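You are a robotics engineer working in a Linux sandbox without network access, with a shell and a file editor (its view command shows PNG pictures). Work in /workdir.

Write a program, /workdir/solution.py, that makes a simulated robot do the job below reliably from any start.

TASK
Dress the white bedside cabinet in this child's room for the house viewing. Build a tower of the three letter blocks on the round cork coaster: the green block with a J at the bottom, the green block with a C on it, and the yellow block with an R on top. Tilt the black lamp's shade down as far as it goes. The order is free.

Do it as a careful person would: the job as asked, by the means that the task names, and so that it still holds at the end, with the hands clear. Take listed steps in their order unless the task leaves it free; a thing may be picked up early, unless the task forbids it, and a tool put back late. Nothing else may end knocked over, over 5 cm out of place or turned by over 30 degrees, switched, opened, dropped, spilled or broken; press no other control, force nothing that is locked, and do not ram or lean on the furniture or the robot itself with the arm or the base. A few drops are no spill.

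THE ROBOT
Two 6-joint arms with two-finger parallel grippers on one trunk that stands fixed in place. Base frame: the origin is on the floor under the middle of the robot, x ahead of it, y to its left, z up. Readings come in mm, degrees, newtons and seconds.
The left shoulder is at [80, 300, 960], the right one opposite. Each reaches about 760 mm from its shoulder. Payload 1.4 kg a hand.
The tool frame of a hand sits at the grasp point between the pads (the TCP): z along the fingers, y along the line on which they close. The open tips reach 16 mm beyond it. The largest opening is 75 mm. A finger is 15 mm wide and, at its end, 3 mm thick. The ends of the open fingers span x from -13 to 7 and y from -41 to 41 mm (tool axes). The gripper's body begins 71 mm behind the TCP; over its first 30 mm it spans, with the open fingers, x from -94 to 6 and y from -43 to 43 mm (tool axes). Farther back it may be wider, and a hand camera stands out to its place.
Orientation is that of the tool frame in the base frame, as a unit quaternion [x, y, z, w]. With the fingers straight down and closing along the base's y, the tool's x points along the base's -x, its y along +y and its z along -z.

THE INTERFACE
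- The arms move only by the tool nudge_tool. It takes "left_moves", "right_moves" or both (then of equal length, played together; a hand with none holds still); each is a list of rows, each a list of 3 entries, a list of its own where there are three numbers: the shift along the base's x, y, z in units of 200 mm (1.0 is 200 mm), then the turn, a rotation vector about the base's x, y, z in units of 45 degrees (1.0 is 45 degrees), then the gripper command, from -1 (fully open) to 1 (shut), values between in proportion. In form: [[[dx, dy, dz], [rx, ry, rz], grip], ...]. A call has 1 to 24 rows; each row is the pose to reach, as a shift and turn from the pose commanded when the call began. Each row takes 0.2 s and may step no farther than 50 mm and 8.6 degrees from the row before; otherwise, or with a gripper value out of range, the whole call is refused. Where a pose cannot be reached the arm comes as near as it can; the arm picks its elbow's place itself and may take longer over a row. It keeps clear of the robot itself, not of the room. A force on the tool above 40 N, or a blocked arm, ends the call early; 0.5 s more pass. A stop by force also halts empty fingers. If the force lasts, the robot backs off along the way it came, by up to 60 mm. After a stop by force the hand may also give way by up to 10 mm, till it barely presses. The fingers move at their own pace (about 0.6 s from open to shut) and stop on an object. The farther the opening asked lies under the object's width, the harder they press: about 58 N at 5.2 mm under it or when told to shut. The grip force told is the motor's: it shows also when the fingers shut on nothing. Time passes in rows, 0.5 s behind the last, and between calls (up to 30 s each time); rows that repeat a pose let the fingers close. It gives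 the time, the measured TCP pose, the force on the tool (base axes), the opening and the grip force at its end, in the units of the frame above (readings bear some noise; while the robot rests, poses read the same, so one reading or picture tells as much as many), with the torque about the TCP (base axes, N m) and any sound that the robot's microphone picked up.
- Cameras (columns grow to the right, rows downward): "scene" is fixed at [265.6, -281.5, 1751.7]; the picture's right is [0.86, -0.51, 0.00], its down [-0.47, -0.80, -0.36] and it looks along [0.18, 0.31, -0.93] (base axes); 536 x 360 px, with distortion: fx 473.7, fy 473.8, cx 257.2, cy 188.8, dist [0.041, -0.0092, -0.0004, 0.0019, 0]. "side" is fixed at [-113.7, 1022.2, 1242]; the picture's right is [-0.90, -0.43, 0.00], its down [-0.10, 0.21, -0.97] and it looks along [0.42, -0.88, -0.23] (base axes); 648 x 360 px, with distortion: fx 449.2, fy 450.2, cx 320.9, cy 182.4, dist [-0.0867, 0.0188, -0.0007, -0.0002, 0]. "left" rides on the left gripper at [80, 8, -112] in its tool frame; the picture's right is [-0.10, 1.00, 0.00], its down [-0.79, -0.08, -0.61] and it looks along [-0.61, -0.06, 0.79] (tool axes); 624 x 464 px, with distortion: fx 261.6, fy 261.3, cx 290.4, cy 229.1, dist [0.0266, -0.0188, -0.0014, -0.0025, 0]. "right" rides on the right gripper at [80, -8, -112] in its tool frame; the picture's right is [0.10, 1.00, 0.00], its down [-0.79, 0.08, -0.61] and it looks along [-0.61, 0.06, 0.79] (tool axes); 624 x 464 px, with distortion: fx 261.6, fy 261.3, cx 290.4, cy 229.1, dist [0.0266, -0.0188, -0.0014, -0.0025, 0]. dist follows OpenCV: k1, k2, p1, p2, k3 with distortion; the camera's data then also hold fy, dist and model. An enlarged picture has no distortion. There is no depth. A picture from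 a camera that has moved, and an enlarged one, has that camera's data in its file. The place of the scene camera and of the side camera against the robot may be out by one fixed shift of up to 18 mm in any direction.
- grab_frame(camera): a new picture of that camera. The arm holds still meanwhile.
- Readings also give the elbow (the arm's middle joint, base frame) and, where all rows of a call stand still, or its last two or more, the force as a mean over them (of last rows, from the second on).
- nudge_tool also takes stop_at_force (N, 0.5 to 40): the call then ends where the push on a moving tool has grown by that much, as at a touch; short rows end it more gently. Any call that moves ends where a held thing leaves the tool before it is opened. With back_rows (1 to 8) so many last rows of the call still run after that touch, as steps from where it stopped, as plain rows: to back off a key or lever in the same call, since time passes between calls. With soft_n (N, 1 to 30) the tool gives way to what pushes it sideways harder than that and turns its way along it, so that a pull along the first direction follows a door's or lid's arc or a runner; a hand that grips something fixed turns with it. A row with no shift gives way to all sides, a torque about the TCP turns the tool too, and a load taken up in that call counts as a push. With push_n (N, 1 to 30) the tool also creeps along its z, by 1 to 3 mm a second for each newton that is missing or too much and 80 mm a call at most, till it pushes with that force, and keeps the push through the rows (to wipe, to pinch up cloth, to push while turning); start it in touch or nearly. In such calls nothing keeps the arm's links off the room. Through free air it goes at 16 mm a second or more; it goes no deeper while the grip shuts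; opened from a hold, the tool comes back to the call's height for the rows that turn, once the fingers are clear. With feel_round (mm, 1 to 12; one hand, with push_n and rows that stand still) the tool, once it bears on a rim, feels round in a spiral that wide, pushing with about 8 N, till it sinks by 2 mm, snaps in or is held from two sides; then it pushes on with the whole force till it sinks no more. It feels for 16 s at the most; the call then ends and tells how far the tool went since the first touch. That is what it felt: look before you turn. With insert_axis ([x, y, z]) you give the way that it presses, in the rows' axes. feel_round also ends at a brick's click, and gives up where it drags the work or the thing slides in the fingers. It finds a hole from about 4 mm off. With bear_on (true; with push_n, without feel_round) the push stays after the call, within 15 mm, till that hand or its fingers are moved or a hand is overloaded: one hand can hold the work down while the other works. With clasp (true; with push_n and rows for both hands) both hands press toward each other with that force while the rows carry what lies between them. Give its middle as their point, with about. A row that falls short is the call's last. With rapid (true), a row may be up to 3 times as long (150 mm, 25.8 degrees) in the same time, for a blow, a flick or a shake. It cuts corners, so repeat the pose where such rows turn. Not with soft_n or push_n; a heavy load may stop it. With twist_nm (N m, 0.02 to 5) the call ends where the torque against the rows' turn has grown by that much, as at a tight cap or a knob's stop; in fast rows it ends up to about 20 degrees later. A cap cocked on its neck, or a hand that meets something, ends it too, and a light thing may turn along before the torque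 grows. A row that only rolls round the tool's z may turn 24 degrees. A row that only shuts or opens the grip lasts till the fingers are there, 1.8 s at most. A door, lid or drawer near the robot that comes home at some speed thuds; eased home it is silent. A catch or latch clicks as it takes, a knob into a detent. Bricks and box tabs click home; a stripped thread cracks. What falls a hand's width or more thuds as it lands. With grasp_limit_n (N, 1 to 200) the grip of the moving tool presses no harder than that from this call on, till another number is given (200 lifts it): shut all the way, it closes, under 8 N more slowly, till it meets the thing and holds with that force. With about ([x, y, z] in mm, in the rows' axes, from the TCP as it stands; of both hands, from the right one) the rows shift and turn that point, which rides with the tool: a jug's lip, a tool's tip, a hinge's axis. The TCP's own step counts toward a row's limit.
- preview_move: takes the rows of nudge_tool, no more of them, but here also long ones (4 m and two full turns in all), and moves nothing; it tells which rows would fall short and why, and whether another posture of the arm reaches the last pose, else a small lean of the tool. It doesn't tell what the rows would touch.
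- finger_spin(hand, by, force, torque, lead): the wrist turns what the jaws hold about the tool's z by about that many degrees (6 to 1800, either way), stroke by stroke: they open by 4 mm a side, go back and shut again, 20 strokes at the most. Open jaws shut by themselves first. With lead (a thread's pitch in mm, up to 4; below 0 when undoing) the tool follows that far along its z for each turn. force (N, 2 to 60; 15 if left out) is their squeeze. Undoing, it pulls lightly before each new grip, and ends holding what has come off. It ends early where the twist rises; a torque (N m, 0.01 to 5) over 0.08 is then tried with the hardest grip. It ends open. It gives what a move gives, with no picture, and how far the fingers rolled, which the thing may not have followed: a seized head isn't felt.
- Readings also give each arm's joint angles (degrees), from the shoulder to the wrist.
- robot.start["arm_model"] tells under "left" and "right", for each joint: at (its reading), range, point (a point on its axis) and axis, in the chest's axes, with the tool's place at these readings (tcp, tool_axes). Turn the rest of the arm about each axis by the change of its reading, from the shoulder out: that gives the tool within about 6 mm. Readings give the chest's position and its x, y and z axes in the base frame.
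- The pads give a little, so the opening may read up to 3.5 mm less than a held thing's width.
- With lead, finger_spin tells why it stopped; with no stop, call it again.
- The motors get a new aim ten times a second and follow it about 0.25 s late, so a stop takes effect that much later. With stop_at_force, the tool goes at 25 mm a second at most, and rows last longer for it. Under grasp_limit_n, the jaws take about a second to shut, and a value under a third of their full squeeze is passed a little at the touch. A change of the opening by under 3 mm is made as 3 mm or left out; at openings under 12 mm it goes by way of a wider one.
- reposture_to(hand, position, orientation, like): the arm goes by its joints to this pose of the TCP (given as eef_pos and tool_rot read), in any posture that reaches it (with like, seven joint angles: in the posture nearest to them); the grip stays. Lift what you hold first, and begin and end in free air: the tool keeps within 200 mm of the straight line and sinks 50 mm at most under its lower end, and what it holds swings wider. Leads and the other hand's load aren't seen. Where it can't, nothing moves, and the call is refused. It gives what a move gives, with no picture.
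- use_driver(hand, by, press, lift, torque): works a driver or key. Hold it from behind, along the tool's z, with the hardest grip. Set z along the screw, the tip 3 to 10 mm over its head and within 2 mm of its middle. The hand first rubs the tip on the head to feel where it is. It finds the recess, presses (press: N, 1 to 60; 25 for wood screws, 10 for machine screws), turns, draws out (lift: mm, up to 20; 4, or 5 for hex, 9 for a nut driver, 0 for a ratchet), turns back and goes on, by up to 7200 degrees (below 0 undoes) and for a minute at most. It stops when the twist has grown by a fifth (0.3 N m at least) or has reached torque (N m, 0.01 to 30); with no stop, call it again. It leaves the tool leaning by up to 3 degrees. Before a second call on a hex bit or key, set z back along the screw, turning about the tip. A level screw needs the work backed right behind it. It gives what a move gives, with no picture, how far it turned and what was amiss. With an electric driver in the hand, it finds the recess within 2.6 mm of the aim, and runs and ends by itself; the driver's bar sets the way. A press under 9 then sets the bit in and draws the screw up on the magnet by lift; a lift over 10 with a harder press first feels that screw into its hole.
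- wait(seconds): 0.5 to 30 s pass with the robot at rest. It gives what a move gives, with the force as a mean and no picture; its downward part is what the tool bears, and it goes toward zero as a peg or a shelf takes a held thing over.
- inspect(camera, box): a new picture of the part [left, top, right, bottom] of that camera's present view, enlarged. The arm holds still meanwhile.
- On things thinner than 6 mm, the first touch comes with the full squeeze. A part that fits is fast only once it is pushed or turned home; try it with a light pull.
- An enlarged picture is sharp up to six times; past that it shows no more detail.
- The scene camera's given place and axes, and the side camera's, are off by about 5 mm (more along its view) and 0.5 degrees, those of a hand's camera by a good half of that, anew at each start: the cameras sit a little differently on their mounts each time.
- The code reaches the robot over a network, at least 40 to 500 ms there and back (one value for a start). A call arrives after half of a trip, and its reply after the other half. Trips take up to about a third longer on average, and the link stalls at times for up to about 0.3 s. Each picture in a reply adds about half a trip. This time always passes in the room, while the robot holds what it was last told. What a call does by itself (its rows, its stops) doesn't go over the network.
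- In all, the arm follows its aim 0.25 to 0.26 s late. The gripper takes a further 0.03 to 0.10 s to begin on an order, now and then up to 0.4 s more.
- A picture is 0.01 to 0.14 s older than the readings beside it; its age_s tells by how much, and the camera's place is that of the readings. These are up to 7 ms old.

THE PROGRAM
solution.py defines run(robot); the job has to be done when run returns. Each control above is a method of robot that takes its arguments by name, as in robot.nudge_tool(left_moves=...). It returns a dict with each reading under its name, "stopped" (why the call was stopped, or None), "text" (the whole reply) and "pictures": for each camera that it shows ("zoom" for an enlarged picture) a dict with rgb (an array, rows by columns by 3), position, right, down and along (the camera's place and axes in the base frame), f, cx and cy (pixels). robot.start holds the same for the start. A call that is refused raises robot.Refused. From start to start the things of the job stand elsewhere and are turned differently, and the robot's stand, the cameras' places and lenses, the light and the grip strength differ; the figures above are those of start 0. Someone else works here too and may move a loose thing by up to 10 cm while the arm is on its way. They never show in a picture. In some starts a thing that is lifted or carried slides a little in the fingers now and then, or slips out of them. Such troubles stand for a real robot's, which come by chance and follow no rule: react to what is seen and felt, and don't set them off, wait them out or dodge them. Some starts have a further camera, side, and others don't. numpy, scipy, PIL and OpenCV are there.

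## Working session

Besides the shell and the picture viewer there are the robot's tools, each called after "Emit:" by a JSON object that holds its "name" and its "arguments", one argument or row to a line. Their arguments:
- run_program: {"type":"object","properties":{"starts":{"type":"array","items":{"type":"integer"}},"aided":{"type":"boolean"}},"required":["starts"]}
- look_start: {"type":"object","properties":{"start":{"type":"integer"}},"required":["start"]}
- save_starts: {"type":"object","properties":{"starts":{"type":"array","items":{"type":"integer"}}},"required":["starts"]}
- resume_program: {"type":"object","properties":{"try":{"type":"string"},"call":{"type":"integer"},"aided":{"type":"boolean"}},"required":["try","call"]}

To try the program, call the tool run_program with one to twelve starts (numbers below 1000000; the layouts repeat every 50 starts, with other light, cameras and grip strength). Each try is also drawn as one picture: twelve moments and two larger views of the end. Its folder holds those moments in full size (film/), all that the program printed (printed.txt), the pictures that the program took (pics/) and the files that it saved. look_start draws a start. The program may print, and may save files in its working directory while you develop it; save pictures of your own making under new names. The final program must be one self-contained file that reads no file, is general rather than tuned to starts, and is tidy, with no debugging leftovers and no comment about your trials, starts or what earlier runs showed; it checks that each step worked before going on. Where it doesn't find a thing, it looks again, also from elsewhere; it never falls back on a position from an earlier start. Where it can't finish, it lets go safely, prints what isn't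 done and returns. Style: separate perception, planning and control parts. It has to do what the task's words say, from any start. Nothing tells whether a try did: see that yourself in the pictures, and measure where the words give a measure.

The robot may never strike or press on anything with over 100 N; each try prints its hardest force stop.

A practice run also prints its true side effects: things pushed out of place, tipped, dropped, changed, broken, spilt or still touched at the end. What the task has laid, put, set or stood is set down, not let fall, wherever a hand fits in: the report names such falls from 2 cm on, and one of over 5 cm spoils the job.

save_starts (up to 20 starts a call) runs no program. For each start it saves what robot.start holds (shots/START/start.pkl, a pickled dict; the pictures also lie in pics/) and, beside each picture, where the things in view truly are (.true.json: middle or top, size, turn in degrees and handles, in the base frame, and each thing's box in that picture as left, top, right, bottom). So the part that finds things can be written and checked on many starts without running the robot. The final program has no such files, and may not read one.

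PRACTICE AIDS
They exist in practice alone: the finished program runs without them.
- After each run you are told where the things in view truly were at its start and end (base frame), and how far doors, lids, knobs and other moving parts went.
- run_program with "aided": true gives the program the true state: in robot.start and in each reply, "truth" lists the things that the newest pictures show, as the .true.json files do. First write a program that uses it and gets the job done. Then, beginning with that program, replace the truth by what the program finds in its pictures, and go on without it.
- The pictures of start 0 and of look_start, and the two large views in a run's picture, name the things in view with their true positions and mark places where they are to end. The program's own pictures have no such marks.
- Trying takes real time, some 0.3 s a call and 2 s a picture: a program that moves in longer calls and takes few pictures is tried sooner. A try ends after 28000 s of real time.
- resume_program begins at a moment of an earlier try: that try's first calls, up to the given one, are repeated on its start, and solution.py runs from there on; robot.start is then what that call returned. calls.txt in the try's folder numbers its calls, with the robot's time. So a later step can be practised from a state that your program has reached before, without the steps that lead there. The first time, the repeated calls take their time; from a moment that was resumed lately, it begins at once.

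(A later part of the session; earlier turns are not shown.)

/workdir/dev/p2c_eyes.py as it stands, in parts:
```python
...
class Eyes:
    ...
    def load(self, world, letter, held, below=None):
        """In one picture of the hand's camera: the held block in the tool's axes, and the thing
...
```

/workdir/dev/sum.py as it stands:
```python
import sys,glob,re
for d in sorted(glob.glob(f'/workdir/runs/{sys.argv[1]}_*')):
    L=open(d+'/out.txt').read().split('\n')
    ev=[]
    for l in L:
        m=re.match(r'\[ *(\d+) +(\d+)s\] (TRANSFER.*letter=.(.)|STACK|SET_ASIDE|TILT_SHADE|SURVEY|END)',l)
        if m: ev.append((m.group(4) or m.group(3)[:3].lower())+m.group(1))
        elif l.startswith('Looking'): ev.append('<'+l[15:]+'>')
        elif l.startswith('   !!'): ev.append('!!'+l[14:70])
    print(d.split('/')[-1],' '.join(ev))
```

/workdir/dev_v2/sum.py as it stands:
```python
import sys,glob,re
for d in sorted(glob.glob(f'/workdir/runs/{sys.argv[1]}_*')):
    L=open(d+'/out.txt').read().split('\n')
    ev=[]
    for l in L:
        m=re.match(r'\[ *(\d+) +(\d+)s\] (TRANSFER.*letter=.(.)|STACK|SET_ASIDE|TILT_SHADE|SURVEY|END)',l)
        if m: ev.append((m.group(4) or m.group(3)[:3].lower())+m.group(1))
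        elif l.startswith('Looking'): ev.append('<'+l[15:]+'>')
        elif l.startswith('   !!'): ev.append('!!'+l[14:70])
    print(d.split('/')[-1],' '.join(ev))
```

```bash
cd /workdir/dev; python sum.py 017; cat > mj.py <<'E'
import sys,glob,pickle,numpy as np
for d in sorted(glob.glob(f'/workdir/runs/{sys.argv[1]}_*')):
    M,st=pickle.load(open(d+'/moves.pkl','rb'))
    J=np.array([r['left_joint angles'] for k,r in M]); F=np.array([r['left_contact_force'] for k,r in M])
    print(d.split('/')[-1],'min elbow %.0f'%J[:,3].min(),'maxF %.0f'%np.linalg.norm(F,axis=1).max(), [l.split('cpu')[1].strip() for l in open(d+'/out.txt') if 'END' in l])
E
python mj.py 017
```

```text
017_start34 sur1 J10 sta28 C42 sta56 R70 sta85 til99 sur127 end136
017_start38 sur1 J10 <J is not where it was.> sur13 J24 sta40 C56 sta73 R86 sta99 til115 sur143 end152
017_start46 sur1 J10 sta27 C41 sta54 R69 sta85 til100 sur132 end144
017_start62 sur1 J10 <J is not where it was.> sur14 J25 sta41 C66 sta81 R95 sta108 til123 sur151 end160
017_start63 sur1 J10 <J is not where it was.> sur13 J24 sta41 C68 sta84 R95 sta111 til130 sur161 end170
017_start65 sur1 J10 sta27 C43 sta61 R76 sta91 til105 sur129 end138
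017_start66 sur1 J10 <J is not where it was.> sur13 J24 sta36 C52 C67 sta83 R98 sta113 til127 sur159 end168
017_start70 sur1 J10 sta21 C38 sta51 R81 sta99 til118 sur148 end161
017_start86 sur1 J10 sta25 C39 sta55 R71 sta85 til101 sur133 end142
017_start90 sur1 J10 sta23 C37 sta49 R63 sta79 til97 sur126 end135
017_start34 min elbow 47 maxF 13 ['12.21']
017_start38 min elbow 49 maxF 12 ['14.31']
017_start46 min elbow 51 maxF 13 ['14.21']
017_start62 min elbow 49 maxF 11 ['15.80']
017_start63 min elbow 49 maxF 9 ['16.95']
017_start65 min elbow 52 maxF 10 ['14.35']
017_start66 min elbow 42 maxF 14 ['15.62']
017_start70 min elbow 57 maxF 11 ['16.25']
017_start86 min elbow 42 maxF 15 ['13.72']
017_start90 min elbow 59 maxF 13 ['13.18']
```

View /workdir/runs/017_start66/film.png

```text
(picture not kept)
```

Emit:
{"name": "run_program", "arguments": {
  "starts": [30,31,32,35,37,41,42,43,44,45,47,48],
  "aided": true
}}

```text
start 30: the program ran to its end; ended at 233 s after 156 calls; force stops 0; side effects: none; picture: runs/018_start30/film.png
truly, at the start (base frame, mm): letter block middle [527.0, 107.0, 737.0], turned 120.0 degrees; coaster top [538.0, 0.0, 726.0], turned -83.0 degrees; letter block middle [672.0, 97.0, 737.0], turned -24.0 degrees; letter block middle [484.0, -122.0, 737.0], turned 155.0 degrees; lamp shade middle [547.0, -150.0, 1045.0], turned to 33.0 degrees (shut -30.0, open 35.0); desk lamp middle [560.0, -245.0, 871.0], turned -82.0 degrees; lamp switch middle [559.0, -241.0, 1037.0], turned to 90.0 degrees (shut 0.0, open 90.0); coaster middle [538.0, 0.0, 723.0], turned -83.0 degrees
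truly, at the end (base frame, mm): letter block middle [538.0, -2.0, 743.0], turned 150.0 degrees; coaster top [538.0, 0.0, 726.0], turned -83.0 degrees; letter block middle [536.0, -2.0, 777.0], turned -30.0 degrees; letter block middle [536.0, -4.0, 811.0], turned 150.0 degrees; lamp shade middle [547.0, -152.0, 984.0], turned to -30.0 degrees (shut -30.0, open 35.0); lamp switch middle [554.0, -201.0, 1063.0], turned to 90.0 degrees (shut 0.0, open 90.0); desk lamp middle [560.0, -245.0, 871.0], turned -82.0 degrees; coaster middle [538.0, 0.0, 723.0], turned -83.0 degrees
truly, parts that move: lamp shade turns from -30 (shut) to 35 (open) degrees: 33 at the start, -30 to 33 on the way, -30 at the end; lamp switch turns from 0 (shut) to 90 (open) degrees: 90 at the start, 90 to 90 on the way, 90 at the end; cabinet left door turns from 0 (shut) to 105 (open) degrees: 0 at the start, 0 to 0 on the way, 0 at the end; tide pools book cover turns from 0 (shut) to 180 (open) degrees: -0 at the start, -0 to -0 on the way, -0 at the end; cabinet right door turns from 0 (shut) to 105 (open) degrees: 0 at the start, 0 to 0 on the way, 0 at the end
The tower stands and the shade is down.

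start 31: the program ran to its end; ended at 183 s after 146 calls; force stops 0; side effects: none; picture: runs/018_start31/film.png
truly, at the start (base frame, mm): letter block middle [394.0, 46.0, 737.0], turned -64.0 degrees; coaster top [532.0, -16.0, 726.0], turned 75.0 degrees; letter block middle [585.0, 168.0, 737.0], turned 34.0 degrees; letter block middle [437.0, -168.0, 737.0], turned 28.0 degrees; lamp shade middle [547.0, -150.0, 1045.0], turned to 33.0 degrees (shut -30.0, open 35.0); desk lamp middle [560.0, -245.0, 871.0], turned -82.0 degrees; lamp switch middle [559.0, -241.0, 1037.0], turned to 90.0 degrees (shut 0.0, open 90.0); coaster middle [532.0, -16.0, 723.0], turned 75.0 degrees
truly, at the end (base frame, mm): letter block middle [532.0, -16.0, 743.0], turned -35.0 degrees; coaster top [532.0, -16.0, 726.0], turned 75.0 degrees; letter block middle [534.0, -16.0, 777.0], turned -35.0 degrees; letter block middle [535.0, -15.0, 811.0], turned 55.0 degrees; lamp shade middle [547.0, -152.0, 984.0], turned to -30.0 degrees (shut -30.0, open 35.0); lamp switch middle [554.0, -201.0, 1063.0], turned to 90.0 degrees (shut 0.0, open 90.0); desk lamp middle [560.0, -245.0, 871.0], turned -82.0 degrees; coaster middle [532.0, -16.0, 723.0], turned 75.0 degrees
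truly, parts that move: lamp shade turns from -30 (shut) to 35 (open) degrees: 33 at the start, -30 to 33 on the way, -30 at the end; lamp switch turns from 0 (shut) to 90 (open) degrees: 90 at the start, 90 to 90 on the way, 90 at the end; cabinet left door turns from 0 (shut) to 105 (open) degrees: 0 at the start, 0 to 0 on the way, 0 at the end; tide pools book cover turns from 0 (shut) to 180 (open) degrees: -0 at the start, -0 to -0 on the way, -0 at the end; cabinet right door turns from 0 (shut) to 105 (open) degrees: 0 at the start, 0 to 0 on the way, 0 at the end
The tower stands and the shade is down.

start 32: the program ran to its end; ended at 186 s after 134 calls; force stops 0; side effects: none; picture: runs/018_start32/film.png
truly, at the start (base frame, mm): letter block middle [530.0, 162.0, 737.0], turned -59.0 degrees; coaster top [539.0, -4.0, 726.0], turned -141.0 degrees; letter block middle [629.0, 159.0, 737.0], turned 166.0 degrees; letter block middle [403.0, -38.0, 737.0], turned 43.0 degrees; lamp shade middle [547.0, -100.0, 1045.0], turned to 33.0 degrees (shut -30.0, open 35.0); desk lamp middle [560.0, -195.0, 871.0], turned -82.0 degrees; lamp switch middle [559.0, -191.0, 1037.0], turned to 90.0 degrees (shut 0.0, open 90.0); coaster middle [539.0, -4.0, 723.0], turned -141.0 degrees
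truly, at the end (base frame, mm): letter block middle [538.0, -5.0, 743.0], turned -49.0 degrees; coaster top [539.0, -4.0, 726.0], turned -141.0 degrees; letter block middle [538.0, -6.0, 777.0], turned 131.0 degrees; letter block middle [539.0, -5.0, 811.0], turned 41.0 degrees; lamp shade middle [547.0, -102.0, 984.0], turned to -30.0 degrees (shut -30.0, open 35.0); desk lamp middle [560.0, -195.0, 871.0], turned -82.0 degrees; lamp switch middle [554.0, -151.0, 1063.0], turned to 90.0 degrees (shut 0.0, open 90.0); coaster middle [539.0, -4.0, 723.0], turned -141.0 degrees
truly, parts that move: lamp shade turns from -30 (shut) to 35 (open) degrees: 33 at the start, -30 to 33 on the way, -30 at the end; lamp switch turns from 0 (shut) to 90 (open) degrees: 90 at the start, 90 to 90 on the way, 90 at the end; cabinet left door turns from 0 (shut) to 105 (open) degrees: 0 at the start, 0 to 0 on the way, 0 at the end; tide pools book cover turns from 0 (shut) to 180 (open) degrees: -0 at the start, -0 to -0 on the way, -0 at the end; cabinet right door turns from 0 (shut) to 105 (open) degrees: 0 at the start, 0 to 0 on the way, 0 at the end
The tower stands and the shade is down.

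start 35: the program ran to its end; ended at 196 s after 163 calls; force stops 0; side effects: none; picture: runs/018_start35/film.png
truly, at the start (base frame, mm): letter block middle [489.0, 269.0, 737.0], turned -171.0 degrees; coaster top [567.0, 125.0, 726.0], turned -82.0 degrees; letter block middle [612.0, 254.0, 737.0], turned 98.0 degrees; letter block middle [393.0, -33.0, 737.0], turned -43.0 degrees; lamp shade middle [547.0, -50.0, 1045.0], turned to 33.0 degrees (shut -30.0, open 35.0); desk lamp middle [560.0, -145.0, 871.0], turned -82.0 degrees; lamp switch middle [559.0, -141.0, 1037.0], turned to 90.0 degrees (shut 0.0, open 90.0); coaster middle [567.0, 125.0, 723.0], turned -82.0 degrees
truly, at the end (base frame, mm): letter block middle [569.0, 124.0, 743.0], turned 160.0 degrees; coaster top [567.0, 125.0, 726.0], turned -82.0 degrees; letter block middle [567.0, 123.0, 777.0], turned 70.0 degrees; letter block middle [570.0, 124.0, 811.0], turned -19.0 degrees; lamp shade middle [547.0, -52.0, 984.0], turned to -30.0 degrees (shut -30.0, open 35.0); coaster middle [567.0, 125.0, 723.0], turned -82.0 degrees; desk lamp middle [560.0, -145.0, 871.0], turned -82.0 degrees; lamp switch middle [554.0, -101.0, 1063.0], turned to 90.0 degrees (shut 0.0, open 90.0)
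truly, parts that move: lamp shade turns from -30 (shut) to 35 (open) degrees: 33 at the start, -30 to 33 on the way, -30 at the end; lamp switch turns from 0 (shut) to 90 (open) degrees: 90 at the start, 90 to 90 on the way, 90 at the end; cabinet left door turns from 0 (shut) to 105 (open) degrees: 0 at the start, 0 to 0 on the way, 0 at the end; tide pools book cover turns from 0 (shut) to 180 (open) degrees: -0 at the start, -0 to -0 on the way, -0 at the end; cabinet right door turns from 0 (shut) to 105 (open) degrees: 0 at the start, 0 to 0 on the way, 0 at the end
Looking again: C is not where it was.
The tower stands and the shade is down.

start 37: the program ran to its end; ended at 182 s after 141 calls; force stops 0; side effects: none; picture: runs/018_start37/film.png
truly, at the start (base frame, mm): letter block middle [455.0, 205.0, 737.0], turned 65.0 degrees; coaster top [606.0, 84.0, 726.0], turned 42.0 degrees; letter block middle [626.0, 245.0, 737.0], turned 78.0 degrees; letter block middle [422.0, -48.0, 737.0], turned -138.0 degrees; lamp shade middle [547.0, -50.0, 1045.0], turned to 33.0 degrees (shut -30.0, open 35.0); desk lamp middle [560.0, -145.0, 871.0], turned -82.0 degrees; lamp switch middle [559.0, -141.0, 1037.0], turned to 90.0 degrees (shut 0.0, open 90.0); coaster middle [606.0, 84.0, 723.0], turned 42.0 degrees
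truly, at the end (base frame, mm): letter block middle [607.0, 83.0, 743.0], turned 65.0 degrees; coaster top [606.0, 84.0, 726.0], turned 42.0 degrees; letter block middle [606.0, 83.0, 777.0], turned 65.0 degrees; letter block middle [608.0, 84.0, 811.0], turned -114.0 degrees; lamp shade middle [547.0, -52.0, 984.0], turned to -30.0 degrees (shut -30.0, open 35.0); coaster middle [606.0, 84.0, 723.0], turned 42.0 degrees; desk lamp middle [560.0, -145.0, 871.0], turned -82.0 degrees; lamp switch middle [554.0, -101.0, 1063.0], turned to 90.0 degrees (shut 0.0, open 90.0)
truly, parts that move: lamp shade turns from -30 (shut) to 35 (open) degrees: 33 at the start, -30 to 33 on the way, -30 at the end; lamp switch turns from 0 (shut) to 90 (open) degrees: 90 at the start, 90 to 90 on the way, 90 at the end; cabinet left door turns from 0 (shut) to 105 (open) degrees: 0 at the start, 0 to 0 on the way, 0 at the end; tide pools book cover turns from 0 (shut) to 180 (open) degrees: -0 at the start, -0 to -0 on the way, -0 at the end; cabinet right door turns from 0 (shut) to 105 (open) degrees: 0 at the start, 0 to 0 on the way, 0 at the end
The tower stands and the shade is down.

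start 41: the program ran to its end; ended at 174 s after 140 calls; force stops 0; side effects: none; picture: runs/018_start41/film.png
truly, at the start (base frame, mm): letter block middle [397.0, 133.0, 737.0], turned -151.0 degrees; coaster top [515.0, 59.0, 726.0], turned 109.0 degrees; letter block middle [578.0, 196.0, 737.0], turned -123.0 degrees; letter block middle [383.0, -55.0, 737.0], turned -150.0 degrees; lamp shade middle [497.0, -100.0, 1045.0], turned to 33.0 degrees (shut -30.0, open 35.0); desk lamp middle [510.0, -195.0, 871.0], turned -82.0 degrees; lamp switch middle [509.0, -191.0, 1037.0], turned to 90.0 degrees (shut 0.0, open 90.0); coaster middle [515.0, 59.0, 723.0], turned 109.0 degrees
truly, at the end (base frame, mm): letter block middle [513.0, 58.0, 743.0], turned -120.0 degrees; coaster top [515.0, 59.0, 726.0], turned 109.0 degrees; letter block middle [512.0, 57.0, 777.0], turned -120.0 degrees; letter block middle [513.0, 59.0, 811.0], turned -119.0 degrees; lamp shade middle [497.0, -102.0, 984.0], turned to -30.0 degrees (shut -30.0, open 35.0); desk lamp middle [510.0, -195.0, 871.0], turned -82.0 degrees; lamp switch middle [504.0, -151.0, 1063.0], turned to 90.0 degrees (shut 0.0, open 90.0); coaster middle [515.0, 59.0, 723.0], turned 109.0 degrees
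truly, parts that move: lamp shade turns from -30 (shut) to 35 (open) degrees: 33 at the start, -30 to 33 on the way, -30 at the end; lamp switch turns from 0 (shut) to 90 (open) degrees: 90 at the start, 90 to 90 on the way, 90 at the end; cabinet left door turns from 0 (shut) to 105 (open) degrees: 0 at the start, 0 to 0 on the way, 0 at the end; tide pools book cover turns from 0 (shut) to 180 (open) degrees: -0 at the start, -0 to -0 on the way, -0 at the end; cabinet right door turns from 0 (shut) to 105 (open) degrees: 0 at the start, 0 to 0 on the way, 0 at the end
The tower stands and the shade is down.

start 42: the program ran to its end; ended at 204 s after 151 calls; force stops 0; side effects: none; picture: runs/018_start42/film.png
truly, at the start (base frame, mm): letter block middle [509.0, 195.0, 737.0], turned 106.0 degrees; coaster top [517.0, 26.0, 726.0], turned -61.0 degrees; letter block middle [590.0, 198.0, 737.0], turned 88.0 degrees; letter block middle [380.0, -70.0, 737.0], turned 27.0 degrees; lamp shade middle [497.0, -100.0, 1045.0], turned to 33.0 degrees (shut -30.0, open 35.0); desk lamp middle [510.0, -195.0, 871.0], turned -82.0 degrees; lamp switch middle [509.0, -191.0, 1037.0], turned to 90.0 degrees (shut 0.0, open 90.0); coaster middle [517.0, 26.0, 723.0], turned -61.0 degrees
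truly, at the end (base frame, mm): letter block middle [517.0, 25.0, 743.0], turned 51.0 degrees; coaster top [517.0, 26.0, 726.0], turned -61.0 degrees; letter block middle [515.0, 24.0, 777.0], turned 51.0 degrees; letter block middle [515.0, 26.0, 811.0], turned 52.0 degrees; lamp shade middle [498.0, -102.0, 984.0], turned to -30.0 degrees (shut -30.0, open 35.0); desk lamp middle [511.0, -195.0, 871.0], turned -82.0 degrees; lamp switch middle [505.0, -151.0, 1063.0], turned to 90.0 degrees (shut 0.0, open 90.0); coaster middle [517.0, 26.0, 723.0], turned -61.0 degrees
truly, parts that move: lamp shade turns from -30 (shut) to 35 (open) degrees: 33 at the start, -30 to 33 on the way, -30 at the end; lamp switch turns from 0 (shut) to 90 (open) degrees: 90 at the start, 90 to 90 on the way, 90 at the end; cabinet left door turns from 0 (shut) to 105 (open) degrees: 0 at the start, 0 to 0 on the way, 0 at the end; tide pools book cover turns from 0 (shut) to 180 (open) degrees: -0 at the start, -0 to -0 on the way, -0 at the end; cabinet right door turns from 0 (shut) to 105 (open) degrees: 0 at the start, 0 to 0 on the way, 0 at the end
The tower stands and the shade is down.

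start 43: the program ran to its end; ended at 218 s after 144 calls; force stops 0; side effects: none; picture: runs/018_start43/film.png
truly, at the start (base frame, mm): letter block middle [421.0, 168.0, 737.0], turned -115.0 degrees; coaster top [545.0, -7.0, 726.0], turned 109.0 degrees; letter block middle [622.0, 121.0, 737.0], turned -154.0 degrees; letter block middle [397.0, -108.0, 737.0], turned 35.0 degrees; lamp shade middle [547.0, -100.0, 1045.0], turned to 33.0 degrees (shut -30.0, open 35.0); desk lamp middle [560.0, -195.0, 871.0], turned -82.0 degrees; lamp switch middle [559.0, -191.0, 1037.0], turned to 90.0 degrees (shut 0.0, open 90.0); coaster middle [545.0, -7.0, 723.0], turned 109.0 degrees
truly, at the end (base frame, mm): letter block middle [544.0, -9.0, 743.0], turned -140.0 degrees; coaster top [545.0, -7.0, 726.0], turned 109.0 degrees; letter block middle [544.0, -9.0, 777.0], turned 129.0 degrees; letter block middle [545.0, -7.0, 811.0], turned 40.0 degrees; lamp shade middle [547.0, -102.0, 984.0], turned to -30.0 degrees (shut -30.0, open 35.0); desk lamp middle [560.0, -195.0, 871.0], turned -82.0 degrees; lamp switch middle [554.0, -151.0, 1063.0], turned to 90.0 degrees (shut 0.0, open 90.0); coaster middle [545.0, -7.0, 723.0], turned 109.0 degrees
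truly, parts that move: lamp shade turns from -30 (shut) to 35 (open) degrees: 33 at the start, -30 to 33 on the way, -30 at the end; lamp switch turns from 0 (shut) to 90 (open) degrees: 90 at the start, 90 to 90 on the way, 90 at the end; cabinet left door turns from 0 (shut) to 105 (open) degrees: 0 at the start, 0 to 0 on the way, 0 at the end; cabinet right door turns from 0 (shut) to 105 (open) degrees: 0 at the start, 0 to 0 on the way, 0 at the end
The tower stands and the shade is down.

start 44: the program ran to its end; ended at 189 s after 161 calls; force stops 0; side effects: none; picture: runs/018_start44/film.png
truly, at the start (base frame, mm): letter block middle [458.0, 171.0, 737.0], turned 102.0 degrees; coaster top [549.0, -3.0, 726.0], turned 33.0 degrees; letter block middle [566.0, 153.0, 737.0], turned -113.0 degrees; letter block middle [426.0, -94.0, 737.0], turned -24.0 degrees; lamp shade middle [547.0, -100.0, 1045.0], turned to 33.0 degrees (shut -30.0, open 35.0); desk lamp middle [560.0, -195.0, 871.0], turned -82.0 degrees; lamp switch middle [559.0, -191.0, 1037.0], turned to 90.0 degrees (shut 0.0, open 90.0); coaster middle [549.0, -3.0, 723.0], turned 33.0 degrees
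truly, at the end (base frame, mm): letter block middle [549.0, -6.0, 743.0], turned 45.0 degrees; coaster top [549.0, -3.0, 726.0], turned 33.0 degrees; letter block middle [548.0, -6.0, 777.0], turned -135.0 degrees; letter block middle [549.0, -5.0, 811.0], turned -45.0 degrees; lamp shade middle [547.0, -102.0, 984.0], turned to -30.0 degrees (shut -30.0, open 35.0); desk lamp middle [560.0, -195.0, 871.0], turned -82.0 degrees; lamp switch middle [554.0, -151.0, 1063.0], turned to 90.0 degrees (shut 0.0, open 90.0); coaster middle [549.0, -3.0, 723.0], turned 33.0 degrees
truly, parts that move: lamp shade turns from -30 (shut) to 35 (open) degrees: 33 at the start, -30 to 33 on the way, -30 at the end; lamp switch turns from 0 (shut) to 90 (open) degrees: 90 at the start, 90 to 90 on the way, 90 at the end; cabinet left door turns from 0 (shut) to 105 (open) degrees: 0 at the start, 0 to 0 on the way, 0 at the end; cabinet right door turns from 0 (shut) to 105 (open) degrees: 0 at the start, 0 to 0 on the way, 0 at the end
The tower stands and the shade is down.

start 45: the program ran to its end; ended at 208 s after 163 calls; force stops 0; side effects: none; picture: runs/018_start45/film.png
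truly, at the start (base frame, mm): letter block middle [595.0, 240.0, 737.0], turned -83.0 degrees; coaster top [616.0, 89.0, 726.0], turned 104.0 degrees; letter block middle [665.0, 191.0, 737.0], turned 145.0 degrees; letter block middle [477.0, 3.0, 737.0], turned -77.0 degrees; lamp shade middle [547.0, -50.0, 1045.0], turned to 33.0 degrees (shut -30.0, open 35.0); desk lamp middle [560.0, -145.0, 871.0], turned -82.0 degrees; lamp switch middle [559.0, -141.0, 1037.0], turned to 90.0 degrees (shut 0.0, open 90.0); coaster middle [616.0, 89.0, 723.0], turned 104.0 degrees
truly, at the end (base frame, mm): letter block middle [615.0, 88.0, 743.0], turned -109.0 degrees; coaster top [616.0, 89.0, 726.0], turned 104.0 degrees; letter block middle [616.0, 87.0, 777.0], turned 160.0 degrees; letter block middle [615.0, 88.0, 811.0], turned -108.0 degrees; lamp shade middle [547.0, -52.0, 984.0], turned to -30.0 degrees (shut -30.0, open 35.0); desk lamp middle [560.0, -145.0, 871.0], turned -82.0 degrees; coaster middle [616.0, 89.0, 723.0], turned 104.0 degrees; lamp switch middle [554.0, -101.0, 1063.0], turned to 90.0 degrees (shut 0.0, open 90.0)
truly, parts that move: lamp shade turns from -30 (shut) to 35 (open) degrees: 33 at the start, -30 to 33 on the way, -30 at the end; lamp switch turns from 0 (shut) to 90 (open) degrees: 90 at the start, 90 to 90 on the way, 90 at the end; cabinet left door turns from 0 (shut) to 105 (open) degrees: 0 at the start, 0 to 0 on the way, 0 at the end; cabinet right door turns from 0 (shut) to 105 (open) degrees: 0 at the start, 0 to 0 on the way, 0 at the end
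Looking again: J is not where it was.
The tower stands and the shade is down.

start 47: the program ran to its end; ended at 212 s after 148 calls; force stops 0; side effects: none; picture: runs/018_start47/film.png
truly, at the start (base frame, mm): letter block middle [351.0, 167.0, 737.0], turned -94.0 degrees; coaster top [474.0, 29.0, 726.0], turned 173.0 degrees; letter block middle [532.0, 141.0, 737.0], turned -97.0 degrees; letter block middle [360.0, -43.0, 737.0], turned -48.0 degrees; lamp shade middle [497.0, -150.0, 1045.0], turned to 33.0 degrees (shut -30.0, open 35.0); desk lamp middle [510.0, -245.0, 871.0], turned -82.0 degrees; lamp switch middle [509.0, -241.0, 1037.0], turned to 90.0 degrees (shut 0.0, open 90.0); coaster middle [474.0, 29.0, 723.0], turned 173.0 degrees
truly, at the end (base frame, mm): letter block middle [471.0, 28.0, 743.0], turned -125.0 degrees; coaster top [474.0, 29.0, 726.0], turned 173.0 degrees; letter block middle [471.0, 28.0, 777.0], turned -125.0 degrees; letter block middle [471.0, 27.0, 811.0], turned -34.0 degrees; lamp shade middle [497.0, -152.0, 984.0], turned to -30.0 degrees (shut -30.0, open 35.0); desk lamp middle [510.0, -245.0, 871.0], turned -82.0 degrees; lamp switch middle [504.0, -201.0, 1063.0], turned to 90.0 degrees (shut 0.0, open 90.0); coaster middle [474.0, 29.0, 723.0], turned 173.0 degrees
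truly, parts that move: lamp shade turns from -30 (shut) to 35 (open) degrees: 33 at the start, -30 to 33 on the way, -30 at the end; lamp switch turns from 0 (shut) to 90 (open) degrees: 90 at the start, 90 to 90 on the way, 90 at the end; cabinet left door turns from 0 (shut) to 105 (open) degrees: 0 at the start, 0 to 0 on the way, 0 at the end; tide pools book cover turns from 0 (shut) to 180 (open) degrees: -0 at the start, -0 to -0 on the way, -0 at the end; cabinet right door turns from 0 (shut) to 105 (open) degrees: 0 at the start, 0 to 0 on the way, 0 at the end
The tower stands and the shade is down.

start 48: the program ran to its end; ended at 187 s after 158 calls; force stops 0; side effects: none; picture: runs/018_start48/film.png
truly, at the start (base frame, mm): letter block middle [388.0, 41.0, 737.0], turned 59.0 degrees; coaster top [561.0, -9.0, 726.0], turned -106.0 degrees; letter block middle [591.0, 140.0, 737.0], turned 76.0 degrees; letter block middle [390.0, -121.0, 737.0], turned -119.0 degrees; lamp shade middle [547.0, -150.0, 1045.0], turned to 33.0 degrees (shut -30.0, open 35.0); desk lamp middle [560.0, -245.0, 871.0], turned -82.0 degrees; lamp switch middle [559.0, -241.0, 1037.0], turned to 90.0 degrees (shut 0.0, open 90.0); coaster middle [561.0, -9.0, 723.0], turned -106.0 degrees
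truly, at the end (base frame, mm): letter block middle [563.0, -10.0, 743.0], turned 60.0 degrees; coaster top [561.0, -9.0, 726.0], turned -106.0 degrees; letter block middle [563.0, -11.0, 777.0], turned 60.0 degrees; letter block middle [566.0, -11.0, 811.0], turned -119.0 degrees; lamp shade middle [551.0, -152.0, 984.0], turned to -30.0 degrees (shut -30.0, open 35.0); desk lamp middle [562.0, -245.0, 871.0], turned -83.0 degrees; lamp switch middle [556.0, -201.0, 1063.0], turned to 90.0 degrees (shut 0.0, open 90.0); coaster middle [561.0, -9.0, 723.0], turned -106.0 degrees
truly, parts that move: lamp shade turns from -30 (shut) to 35 (open) degrees: 33 at the start, -30 to 33 on the way, -30 at the end; lamp switch turns from 0 (shut) to 90 (open) degrees: 90 at the start, 90 to 90 on the way, 90 at the end; cabinet left door turns from 0 (shut) to 105 (open) degrees: 0 at the start, 0 to 0 on the way, 0 at the end; tide pools book cover turns from 0 (shut) to 180 (open) degrees: -0 at the start, -0 to -0 on the way, -0 at the end; cabinet right door turns from 0 (shut) to 105 (open) degrees: 0 at the start, 0 to 0 on the way, 0 at the end
The tower stands and the shade is down.
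```

```bash
cd /workdir/dev; python sum.py 018; python mj.py 018; rm -rf ../runs/013_* ../runs/014_*; grep -n "lamp\|TILT" ../runs/018_start48/out.txt | cut -c1-200 | tail -22
```

```text
018_start30 sur1 J10 sta33 C49 sta66 R80 sta96 til115 sur147 end156
018_start31 sur1 J10 sta22 C38 sta52 R74 sta89 til106 sur137 end146
018_start32 sur1 J10 sta26 C40 sta54 R67 sta81 til99 sur123 end134
018_start35 sur1 J10 sta21 C39 <C is not where it was.> sur42 C53 sta66 R90 sta107 til125 sur154 end163
018_start37 sur1 J10 sta21 C34 sta54 R67 sta86 til103 sur132 end141
018_start41 sur1 J10 sta25 C39 sta56 R68 sta84 til100 sur131 end140
018_start42 sur1 J10 sta25 C37 sta59 R73 sta94 til112 sur142 end151
018_start43 sur1 J10 sta26 C40 sta57 R69 sta84 til102 sur135 end144
018_start44 sur1 J10 sta27 C43 sta57 R83 sta97 til116 sur148 end161
018_start45 sur1 J10 <J is not where it was.> sur13 J24 sta40 C56 sta72 R88 sta106 til124 sur154 end163
018_start47 sur1 J10 sta22 C36 sta52 R68 sta80 til111 sur139 end148
018_start48 sur1 J10 sta27 C47 sta60 R77 sta94 til112 sur149 end158
018_start30 min elbow 54 maxF 12 ['13.73']
018_start31 min elbow 51 maxF 12 ['14.91']
018_start32 min elbow 54 maxF 11 ['12.47']
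018_start35 min elbow 50 maxF 11 ['18.23']
018_start37 min elbow 57 maxF 10 ['14.28']
018_start41 min elbow 51 maxF 9 ['13.57']
018_start42 min elbow 56 maxF 8 ['14.34']
018_start43 min elbow 52 maxF 9 ['13.39']
018_start44 min elbow 59 maxF 9 ['15.92']
018_start45 min elbow 56 maxF 10 ['16.38']
018_start47 min elbow 64 maxF 7 ['16.07']
018_start48 min elbow 58 maxF 13 ['15.19']
11:[  8     7s]      lamp Lamp([ 562.9 -254.7  731.9] az 98.8 el 6.3) F [ 1.3 -0.6  0. ] (33.00)
250:[112   139s] TILT_SHADE
257:[119   152s]      lamp Lamp([ 562.7 -254.3  731.9] az 98.7 el 6.8) F [-6.8  3.7 -3.9] (33.00)
258:[121   157s]      lamp Lamp([ 562.7 -254.3  731.9] az 98.7 el -11.4) F [ 3.1 -4.1  1.6] (14.40)
259:[123   160s]      lamp Lamp([ 562.7 -254.3  731.9] az 98.7 el -34.1) F [ 0.5 -0.6  4.4] (-4.30)
260:[125   162s]      lamp Lamp([ 562.7 -254.3  731.9] az 98.7 el -46.9) F [0.3 0.5 3.3] (-18.50)
261:[127   164s]      lamp Lamp([ 562.7 -254.3  731.9] az 98.7 el -50.2) F [-1.9  0.8  4. ] (-22.10)
262:[129   165s]      lamp Lamp([ 562.7 -254.3  731.9] az 98.7 el -52.1) F [-0.8  1.3  1.8] (-24.00)
263:[131   166s]      lamp Lamp([ 562.7 -254.3  731.9] az 98.7 el -53.7) F [-0.1  1.5  2.1] (-25.70)
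264:[133   167s]      lamp Lamp([ 562.7 -254.3  731.9] az 98.7 el -55.8) F [-3.6  1.9  3.3] (-27.80)
265:[135   168s]      lamp Lamp([ 562.7 -254.3  731.9] az 98.7 el -57.9) F [-2.4  2.6  2.7] (-30.00)
266:[137   169s]      lamp Lamp([ 562.7 -254.3  731.9] az 98.7 el -57.9) F [-5.1  4.5  4.7] (-30.00)
267:[139   170s]      lamp Lamp([ 562.7 -254.3  731.9] az 98.7 el -59.4) F [-6.4  5.7  4.8] (-30.00)
268:[141   172s]      lamp Lamp([ 562.7 -254.3  731.9] az 98.7 el -60.0) F [-6.5  6.8  3.8] (-30.00)
269:[143   173s]      lamp None F [-4.6  5.7  5.9] (-30.00)
270:[145   174s]      lamp None F [-5.   7.9  4.6] (-30.00)
274:[149   178s]      lamp Lamp([ 563.3 -252.6  731.9] az 96.8 el -59.3) F [-0.6  0.4 -2.2] (-30.00)
279:[155   185s]      lamp Lamp([ 563.3 -253.1  731.9] az 96.7 el -58.8) F [ 0.1 -0.5 -0.1] (-30.00)
```

```bash
cd /workdir/runs; awk '/STACK/{n++} n==2' 017_start70/out.txt | grep -v "cube \|calib\|cal=\|miss\|letter" | head -40 | cut -c1-210; echo; grep -c "held" 01[78]_*/out.txt | tr '\n' ' '
```

```text
[ 51    78s] STACK
[ 52    80s]     move [597.8 151.6 808.8   1.4  44.2] err [ 0.6  0.2 -0.3  0.   0.2] F [ 0.9 -0.6 -2.3]
[ 53    84s]     move [579.2  -5.2 830.6 -45.   44.9] err [ 5.5 -0.4 16.7  0.3  1.5] F [ 4.9 -2.2  0.1]
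[ 54    85s]     move [579.2  -5.2 830.6 -45.   44.9] err [ 1.4 -1.1  2.8 -0.4  0.3] F [-1.4  1.1  0.7]
[ 55    85s]    held ([-0.4  2.3 10. ], [0.3 0.1 0.3]) open 33.10 rel [ 1.5  3.  60.2] F [-1.4  1.1  0.7]
[ 56    88s]     move [579.3  -5.  812.7 -45.   45. ] err [-0.4  0.  -1.2 -0.1 -0.1] F [-4.   2.7  1.8]
[ 57    90s]     move [579.3  -5.  812.7 -45.   45. ] err [ 0.1  0.5 -2.3 -0.1 -0.2] F [-5.2  2.3  0.9]
[ 58    91s]     move [579.3  -5.  812.7 -45.   45. ] err [-0.3 -0.  -2.  -0.2 -0.1] F [-2.8  1.4 -0.2]
[ 59    92s]     move [579.3  -5.  812.7 -45.   45. ] err [-0.8  0.1 -2.1  0.3 -0.3] F [-2.4  1.2  0.5]
[ 60    92s]    held ([-0.4  2.5 10. ], [-0.4  0.1 -0.3]) open 33.10 rel [-1.7 -0.3 38.9] F [-2.4  1.2  0.5]
[ 61    95s]     move [579.2  -5.1 804.2 -45.   45.1] err [0.4 0.6 5.4 0.1 0.1] F [-9.8  4.7  2.3]
[ 62    95s]    held ([-0.4  2.5  9.9], [-0.1 -0.3 -0.1]) open 33.10 rel [-0.8 -0.7 38.6] F [-9.8  4.7  2.3]
[ 63    98s]     move [579.2  -5.3 804.1 -45.   44.8] err [ 2.3 -1.8  1.1 -0.1  0.5] F [-5.6  1.9  1.6]
[ 64    98s]    held ([-0.4  2.5  9.9], [ 0.1 -0.2  0.1]) open 33.10 rel [ 1.1 -2.9 33.8] F [-5.6  1.9  1.6]
[ 65   100s]     move [579.3  -5.2 812.6 -45.   44.6] err [ 1.2 -1.9 -6.7 -0.4  0.4] F [ 0.1 -1.3 -0.8]
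[ 66   102s]     move [579.3  -5.2 812.6 -45.   44.6] err [-1.6 -0.9 -6.1 -0.  -0.5] F [-4.1  1.4 -1.5]
[ 67   104s]     move [579.3  -5.2 812.6 -45.   44.6] err [-3.   2.7 -3.9  0.3 -1.3] F [ 5.5 -3.  -2.3]
[ 68   105s]     move [579.3  -5.2 812.6 -45.   44.6] err [-1.5  1.6 -1.7  0.1 -0.7] F [ 2.1 -1.3 -1.7]
[ 69   105s]    held ([-0.4  2.5  9.9], [-0.   0.1 -0. ]) open 33.10 rel [-2.2  1.7 37.7] F [ 2.1 -1.3 -1.7]
[ 70   108s]     move [579.3  -5.2 804.1 -45.   44.7] err [ 2.9 -0.7  7.   0.1  0.6] F [ 3.5 -1.  -0.3]
[ 71   108s]    held ([-0.4  2.6  9.9], [-0.2  0.  -0.2]) open 33.10 rel [ 2.3 -0.4 40.2] F [ 3.5 -1.  -0.3]
[ 72   110s]     move [579.2  -5.3 804.1 -45.   44.8] err [ 2.3 -0.1  6.9 -0.1  0.7] F [-0.7 -0.2  0.9]
[ 73   110s]    held ([-0.4  2.5 10. ], [-0.1  0.2  0. ]) open 33.10 rel [ 1.9 -0.7 39.9] F [-0.7 -0.2  0.9]
[ 74   113s]     move [579.1  -5.2 804.2 -45.   45. ] err [ 2.1 -1.3  4.5 -0.3  0.7] F [-2.4  1.5  0.7]
[ 75   113s]    held ([-0.5  2.5  9.9], [ 0.2 -0.2  0.1]) open 33.00 rel [ 1.9 -1.1 38. ] F [-2.4  1.5  0.7]
[ 76   116s]     move [579.2  -5.2 804.1 -45.   44.8] err [ 0.7  0.4  1.3 -0.1  0.2] F [-4.4  1.   2.1]
[ 77   116s]    held ([-0.4  2.4 10. ], [0.4 0.2 0.3]) open 33.00 rel [-0.4  0.  33.8] F [-4.4  1.   2.1]
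[ 77   116s] LET_GO
[ 78   118s]     open 60.00 60.00
[ 79   121s]     move [552.1  22.6 844.2 -45.1  45. ] err [ -2.5   0.6 -15.2   0.4  -1.6] F [ 5.1 -1.9 -0.6]
[ 80   123s]     move [552.1  22.6 844.2 -45.1  45. ] err [-0.6 -0.5 -0.7 -0.4  0.1] F [ 3.7 -2.  -1.8]
[ 81   123s]      coaster [586.5  -7.1 749.2] q 0.84
[ 81   123s]   tower True ([-0. -1.  0.], [-0.9  0.7  0. ]) (-44.70, -44.84)
[ 82   125s]     open 60.00 60.00
[ 83   128s]     move [392.3 -52.8 802.2 -24.9  50. ] err [ 1.8  1.9  3.1 -0.1  0.1] F [ 2.4 -2.4 -0.9]
[ 85   130s]     move [393.5 -53.3 801.1 -24.9  50. ] err [ 2.7 -0.3  3.9  0.2  0.4] F [ 3.1 -2.9 -1.5]
[ 86   132s]     move [393.5 -53.3 801.1 -24.9  50. ] err [ 0.7 -0.3  2.1  0.2  0.4] F [0.4 0.1 0.2]
[ 87   133s]     move [393.5 -53.3 801.1 -24.9  50. ] err [ 0.3 -0.5  2.   0.2  0.4] F [0.  0.1 1.6]
[ 88   135s]     move [393.5 -53.3 801.1 -24.9  50. ] err [-1.4  1.  -0.3 -0.1 -0.2] F [-1.2  1.6  1.7]
[ 90   138s]     move [411.1 -61.5 784.9 -24.9  50. ] err [-2.4 -1.2 -1.2 -0.3 -0.3] F [-2.7  2.8  2.4]

017_start34/out.txt:12 017_start38/out.txt:13 017_start46/out.txt:14 017_start62/out.txt:16 017_start63/out.txt:18 017_start65/out.txt:14 017_start66/out.txt:13 017_start70/out.txt:20 017_start86/out.txt:12 017_start90/out.txt:13 018_start30/out.txt:14 018_start31/out.txt:16 018_start32/out.txt:13 018_start35/out.txt:18 018_start37/out.txt:13 018_start41/out.txt:12 018_start42/out.txt:13 018_start43/out.txt:13 018_start44/out.txt:18 018_start45/out.txt:14 018_start47/out.txt:19 018_start48/out.txt:17 
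```

```bash
cd /workdir/runs; cat > ../dev/slide.py <<'E'
import sys,glob,re,numpy as np
for d in sorted(glob.glob(f'/workdir/runs/{sys.argv[1]}_*')):
    out=[];prev=None
    for l in open(d+'/out.txt'):
        if 'TRANSFER' in l: prev=None
        m=re.match(r'\[ *(\d+) .*held \(\[([^\]]*)\], \[([^\]]*)\]',l)
        if m:
            c=np.array(m.group(2).split(),float); r=np.array(m.group(3).split(),float)
            if prev is not None and (np.linalg.norm(c-prev)>1.5 or np.linalg.norm(r)>3): out.append(f'{m.group(1)}:d{np.round(c-prev,1)} r{r}')
            prev=c
    if out: print(d.split('/')[-1],*out)
E
python ../dev/slide.py 017; python ../dev/slide.py 018
```

```text
017_start65 66:d[ 8.3 -0.3  4.3] r[ 0.8 15.6  0.3]
018_start43 29:d[3.9 0.1 3.4] r[0.2 1.1 0.2] 60:d[ 3.  -0.3  2. ] r[ 0.6  0.6 -0. ]
```

```bash
cd /workdir/dev; sed -n 125,155p p2a_view.py; python -m pyflakes built.py 2>&1 | head; awk 'length>110{print FILENAME": "FNR": "length}' p[1-5]*.py; awk 'length>100' built.py | wc -l; cat > unused.py <<'E'
import ast,re,collections
src=open('built.py').read(); t=ast.parse(src)
names=[]
for n in ast.walk(t):
    if isinstance(n,(ast.FunctionDef,ast.ClassDef)): names.append(n.name)
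    if isinstance(n,ast.Assign):
        for x in n.targets:
            for y in ast.walk(x):
                if isinstance(y,ast.Name): names.append(y.id)
                if isinstance(y,ast.Attribute) and isinstance(y.ctx,ast.Store): names.append(y.attr)
for k in sorted(set(names)):
    c=len(re.findall(r'\b'+re.escape(k)+r'\b',src))
    if c<2 or k=='force': print(k,c)
E
python unused.py
```

```text
def search_cube(view, colour, guesses, radius, hidden):
    """Slides each guess by up to radius (mm) across the picture, to where its frames match.
    Gives the few best that differ from each other."""
    shrink = min(1.0, 0.9 / view.scale(guesses[0].centre))
    ink = cv2.resize(np.sqrt(np.maximum(view.ink(colour, 0.45 / shrink) + 0.2, 0)), None, fx=shrink, fy=shrink)
    reach = int(radius * view.scale(guesses[0].centre) * shrink) + 1
    pad = 2 * reach + 2
    windows = np.lib.stride_tricks.sliding_window_view(np.pad(ink, pad, "edge"), (2 * reach + 1,) * 2)
    samples, matches = frame_samples(4), []
    for cube in guesses:
        _, facing, (points, _, outward, _) = visible_frames(view, cube, samples, hidden)
        if not len(points):
            continue
        values = []
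        for offset in (0.0, -2.6, 2.6):
            pixels = np.rint((view.project(points + offset * outward) + 0.5) * shrink - 0.5)
            x, y = np.clip(pixels + pad - reach, 0, np.array(windows.shape[1::-1]) - 1).T
            values.append(windows[y.astype(int), x.astype(int)])
        contrast = np.clip(values[0] - np.maximum(values[1], values[2]), 0, 0.25)
        score = np.tensordot(facing / np.sqrt(facing.sum()), contrast, 1).astype(np.float32)
        rows, columns = np.nonzero(score == cv2.dilate(score, np.ones((7, 7), np.uint8)))
        for k in np.argsort(-score[rows, columns])[:2]:
            ray = view.ray(view.project(cube.centre) + (np.array([columns[k], rows[k]]) - reach) / shrink)
            slid = Cube(view.position + ray * view.focal[0] / view.scale(cube.centre), cube.axes)
            matches.append((score[rows[k], columns[k]], slid))
    best = []
    for _, cube in sorted(matches, key=lambda match: -match[0])[:40]:
        if not any(np.linalg.norm(np.cross(cube.centre - other.centre, view.axes[:, 2])) < 3
                   and cube.angle_to(other) < 9 for other in best):
python3.13: No module named pyflakes
p2a_view.py: 131: 111
p5_job.py: 268: 116
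31
force 1
```

```bash
cd /workdir/dev; grep -l "def inspect" *.py; awk 'length>100{print FILENAME":"FNR": "$0}' p[1-5]*.py
```

```text
p1_head.py:123:     PROFILE = np.array([(-28, 22), (22, 22), (29, 31), (44, 41.5), (72, 49), (100, 54), (119, 57.5)])
p1_head.py:200:                     or np.linalg.norm(cube.centre - self.seat(letter)) > ALLOWED_OFFSET[letter] + doubt):
p2a_view.py:57:             return np.maximum((np.minimum(2 * r - g, 1.9 * g - 0.9 * r) - b) / (g + b + 30) / 0.4, 0.1)
p2a_view.py:131:     ink = cv2.resize(np.sqrt(np.maximum(view.ink(colour, 0.45 / shrink) + 0.2, 0)), None, fx=shrink, fy=shrink)
p2a_view.py:134:     windows = np.lib.stride_tricks.sliding_window_view(np.pad(ink, pad, "edge"), (2 * reach + 1,) * 2)
p2a_view.py:149:             ray = view.ray(view.project(cube.centre) + (np.array([columns[k], rows[k]]) - reach) / shrink)
p2a_view.py:179:         miss = edge_residual(view, (points + offset[:, None] * outward)[good], outward[good], tangent[good])
p2a_view.py:181:         x, left = robust_fit(lambda x: miss(cube.centre + x[:3] + local[good] @ (turn(x[3:]) @ cube.axes).T),
p2a_view.py:201:         share -= 0.004 * np.linalg.norm(turn_vector(cube.squared_to(first.axes).axes @ first.axes.T)[:2])
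p2b_find.py:13:     for normal, across in zip(*(np.vstack([w, -w]) for w in (cube.axes.T, np.roll(cube.axes.T, 1, 0)))):
p2b_find.py:17:         points = middle + steps[None, :, None] * across - steps[:, None, None] * np.cross(normal, across)
p2b_find.py:25:             match = max(np.corrcoef(np.rot90(face, k).ravel(), drawn.ravel())[0, 1] for k in range(4))
p2b_find.py:99:         fall = (view.sample(ink, inside) - view.sample(ink, outside)) * (on_top & view.shows(outside))
p2b_find.py:136:         return radius, slope, np.arccos(np.clip((radius + slope * (eye[0] - along)) / off_axis, -1, 1))
p2b_find.py:144:         rows.append((mouth * ahead + mouth_radius * radial(angle), ahead, radial(angle + np.pi / 2)))
p2b_find.py:213:         miss = edge_residual(view, (points + offset[:, None] * outward)[good], outward[good], tangent[good])
p2b_find.py:218:         x, left = robust_fit(lambda x: miss(place(moved(free * x))[good]), 0.2 * span, lambda x: 0.03 * x, 4)
p2c_eyes.py:122:                    for cube in any_yaw(view.at_height(view.project(spot), top + (level + 0.6) * BLOCK))]
p2c_eyes.py:190:             world.blocks[letter] = at_rest(world, Cube(world.seat(letter) + offset, upper.axes), zoom)
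p3_plan.py:46:     DOUBT = np.array([0.8, 0.5, 1.0, 4.0, 4.0, 3.0, 25.0, 25.0, 25.0])  # of the offsets and the shift
p3b_choose.py:36:     score = (room.clip(max=10) + 5 * room.clip(max=0) + 0.1 * (arm.spare_reach(poses) - 55).clip(max=0)
p3b_choose.py:54:         poses = pose_grid(cube.centre, cube.yaw + np.add.outer((-skew, skew), AZIMUTHS[::18]).ravel())
p3b_choose.py:151:     scores = ease(arm, around, np.array([release_pose(held, place, *aim) for aim in aims]), WORK_OPENING)
p4_control.py:73:             share = part * np.append(time - 0.3 * np.sin(2 * np.pi * time) / (2 * np.pi), 1.0)[:, None]
p5_job.py:170:             self.take_sighting(letter, self.eyes.block("left", self.world, letter, 22 if look else 32))
p5_job.py:209:         aim = choose_release(self.arm, self.world, self.load.letter, self.load.held, place, yaw, most_lean)
p5_job.py:252:         self.world, self.load = self.world.with_block(self.load.letter, Cube.upright(place, yaw)), None
p5_job.py:268:             if choose_release(self.arm, self.world, self.load.letter, self.load.held, place, 0.0, 24.0) is not None:
p5_job.py:281:         """Presses the shade down to its stop with the shut fingers, and sees that it stays there."""
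p5_job.py:294:             self.hand.settle(shifted(self.hand.pose, STAND_OFF * self.world.lamp.shade_axes()[2]), 6.0)
p5_job.py:332:     print("Not done: " + "; ".join(undone) + "." if undone else "The tower stands and the shade is down.")
```

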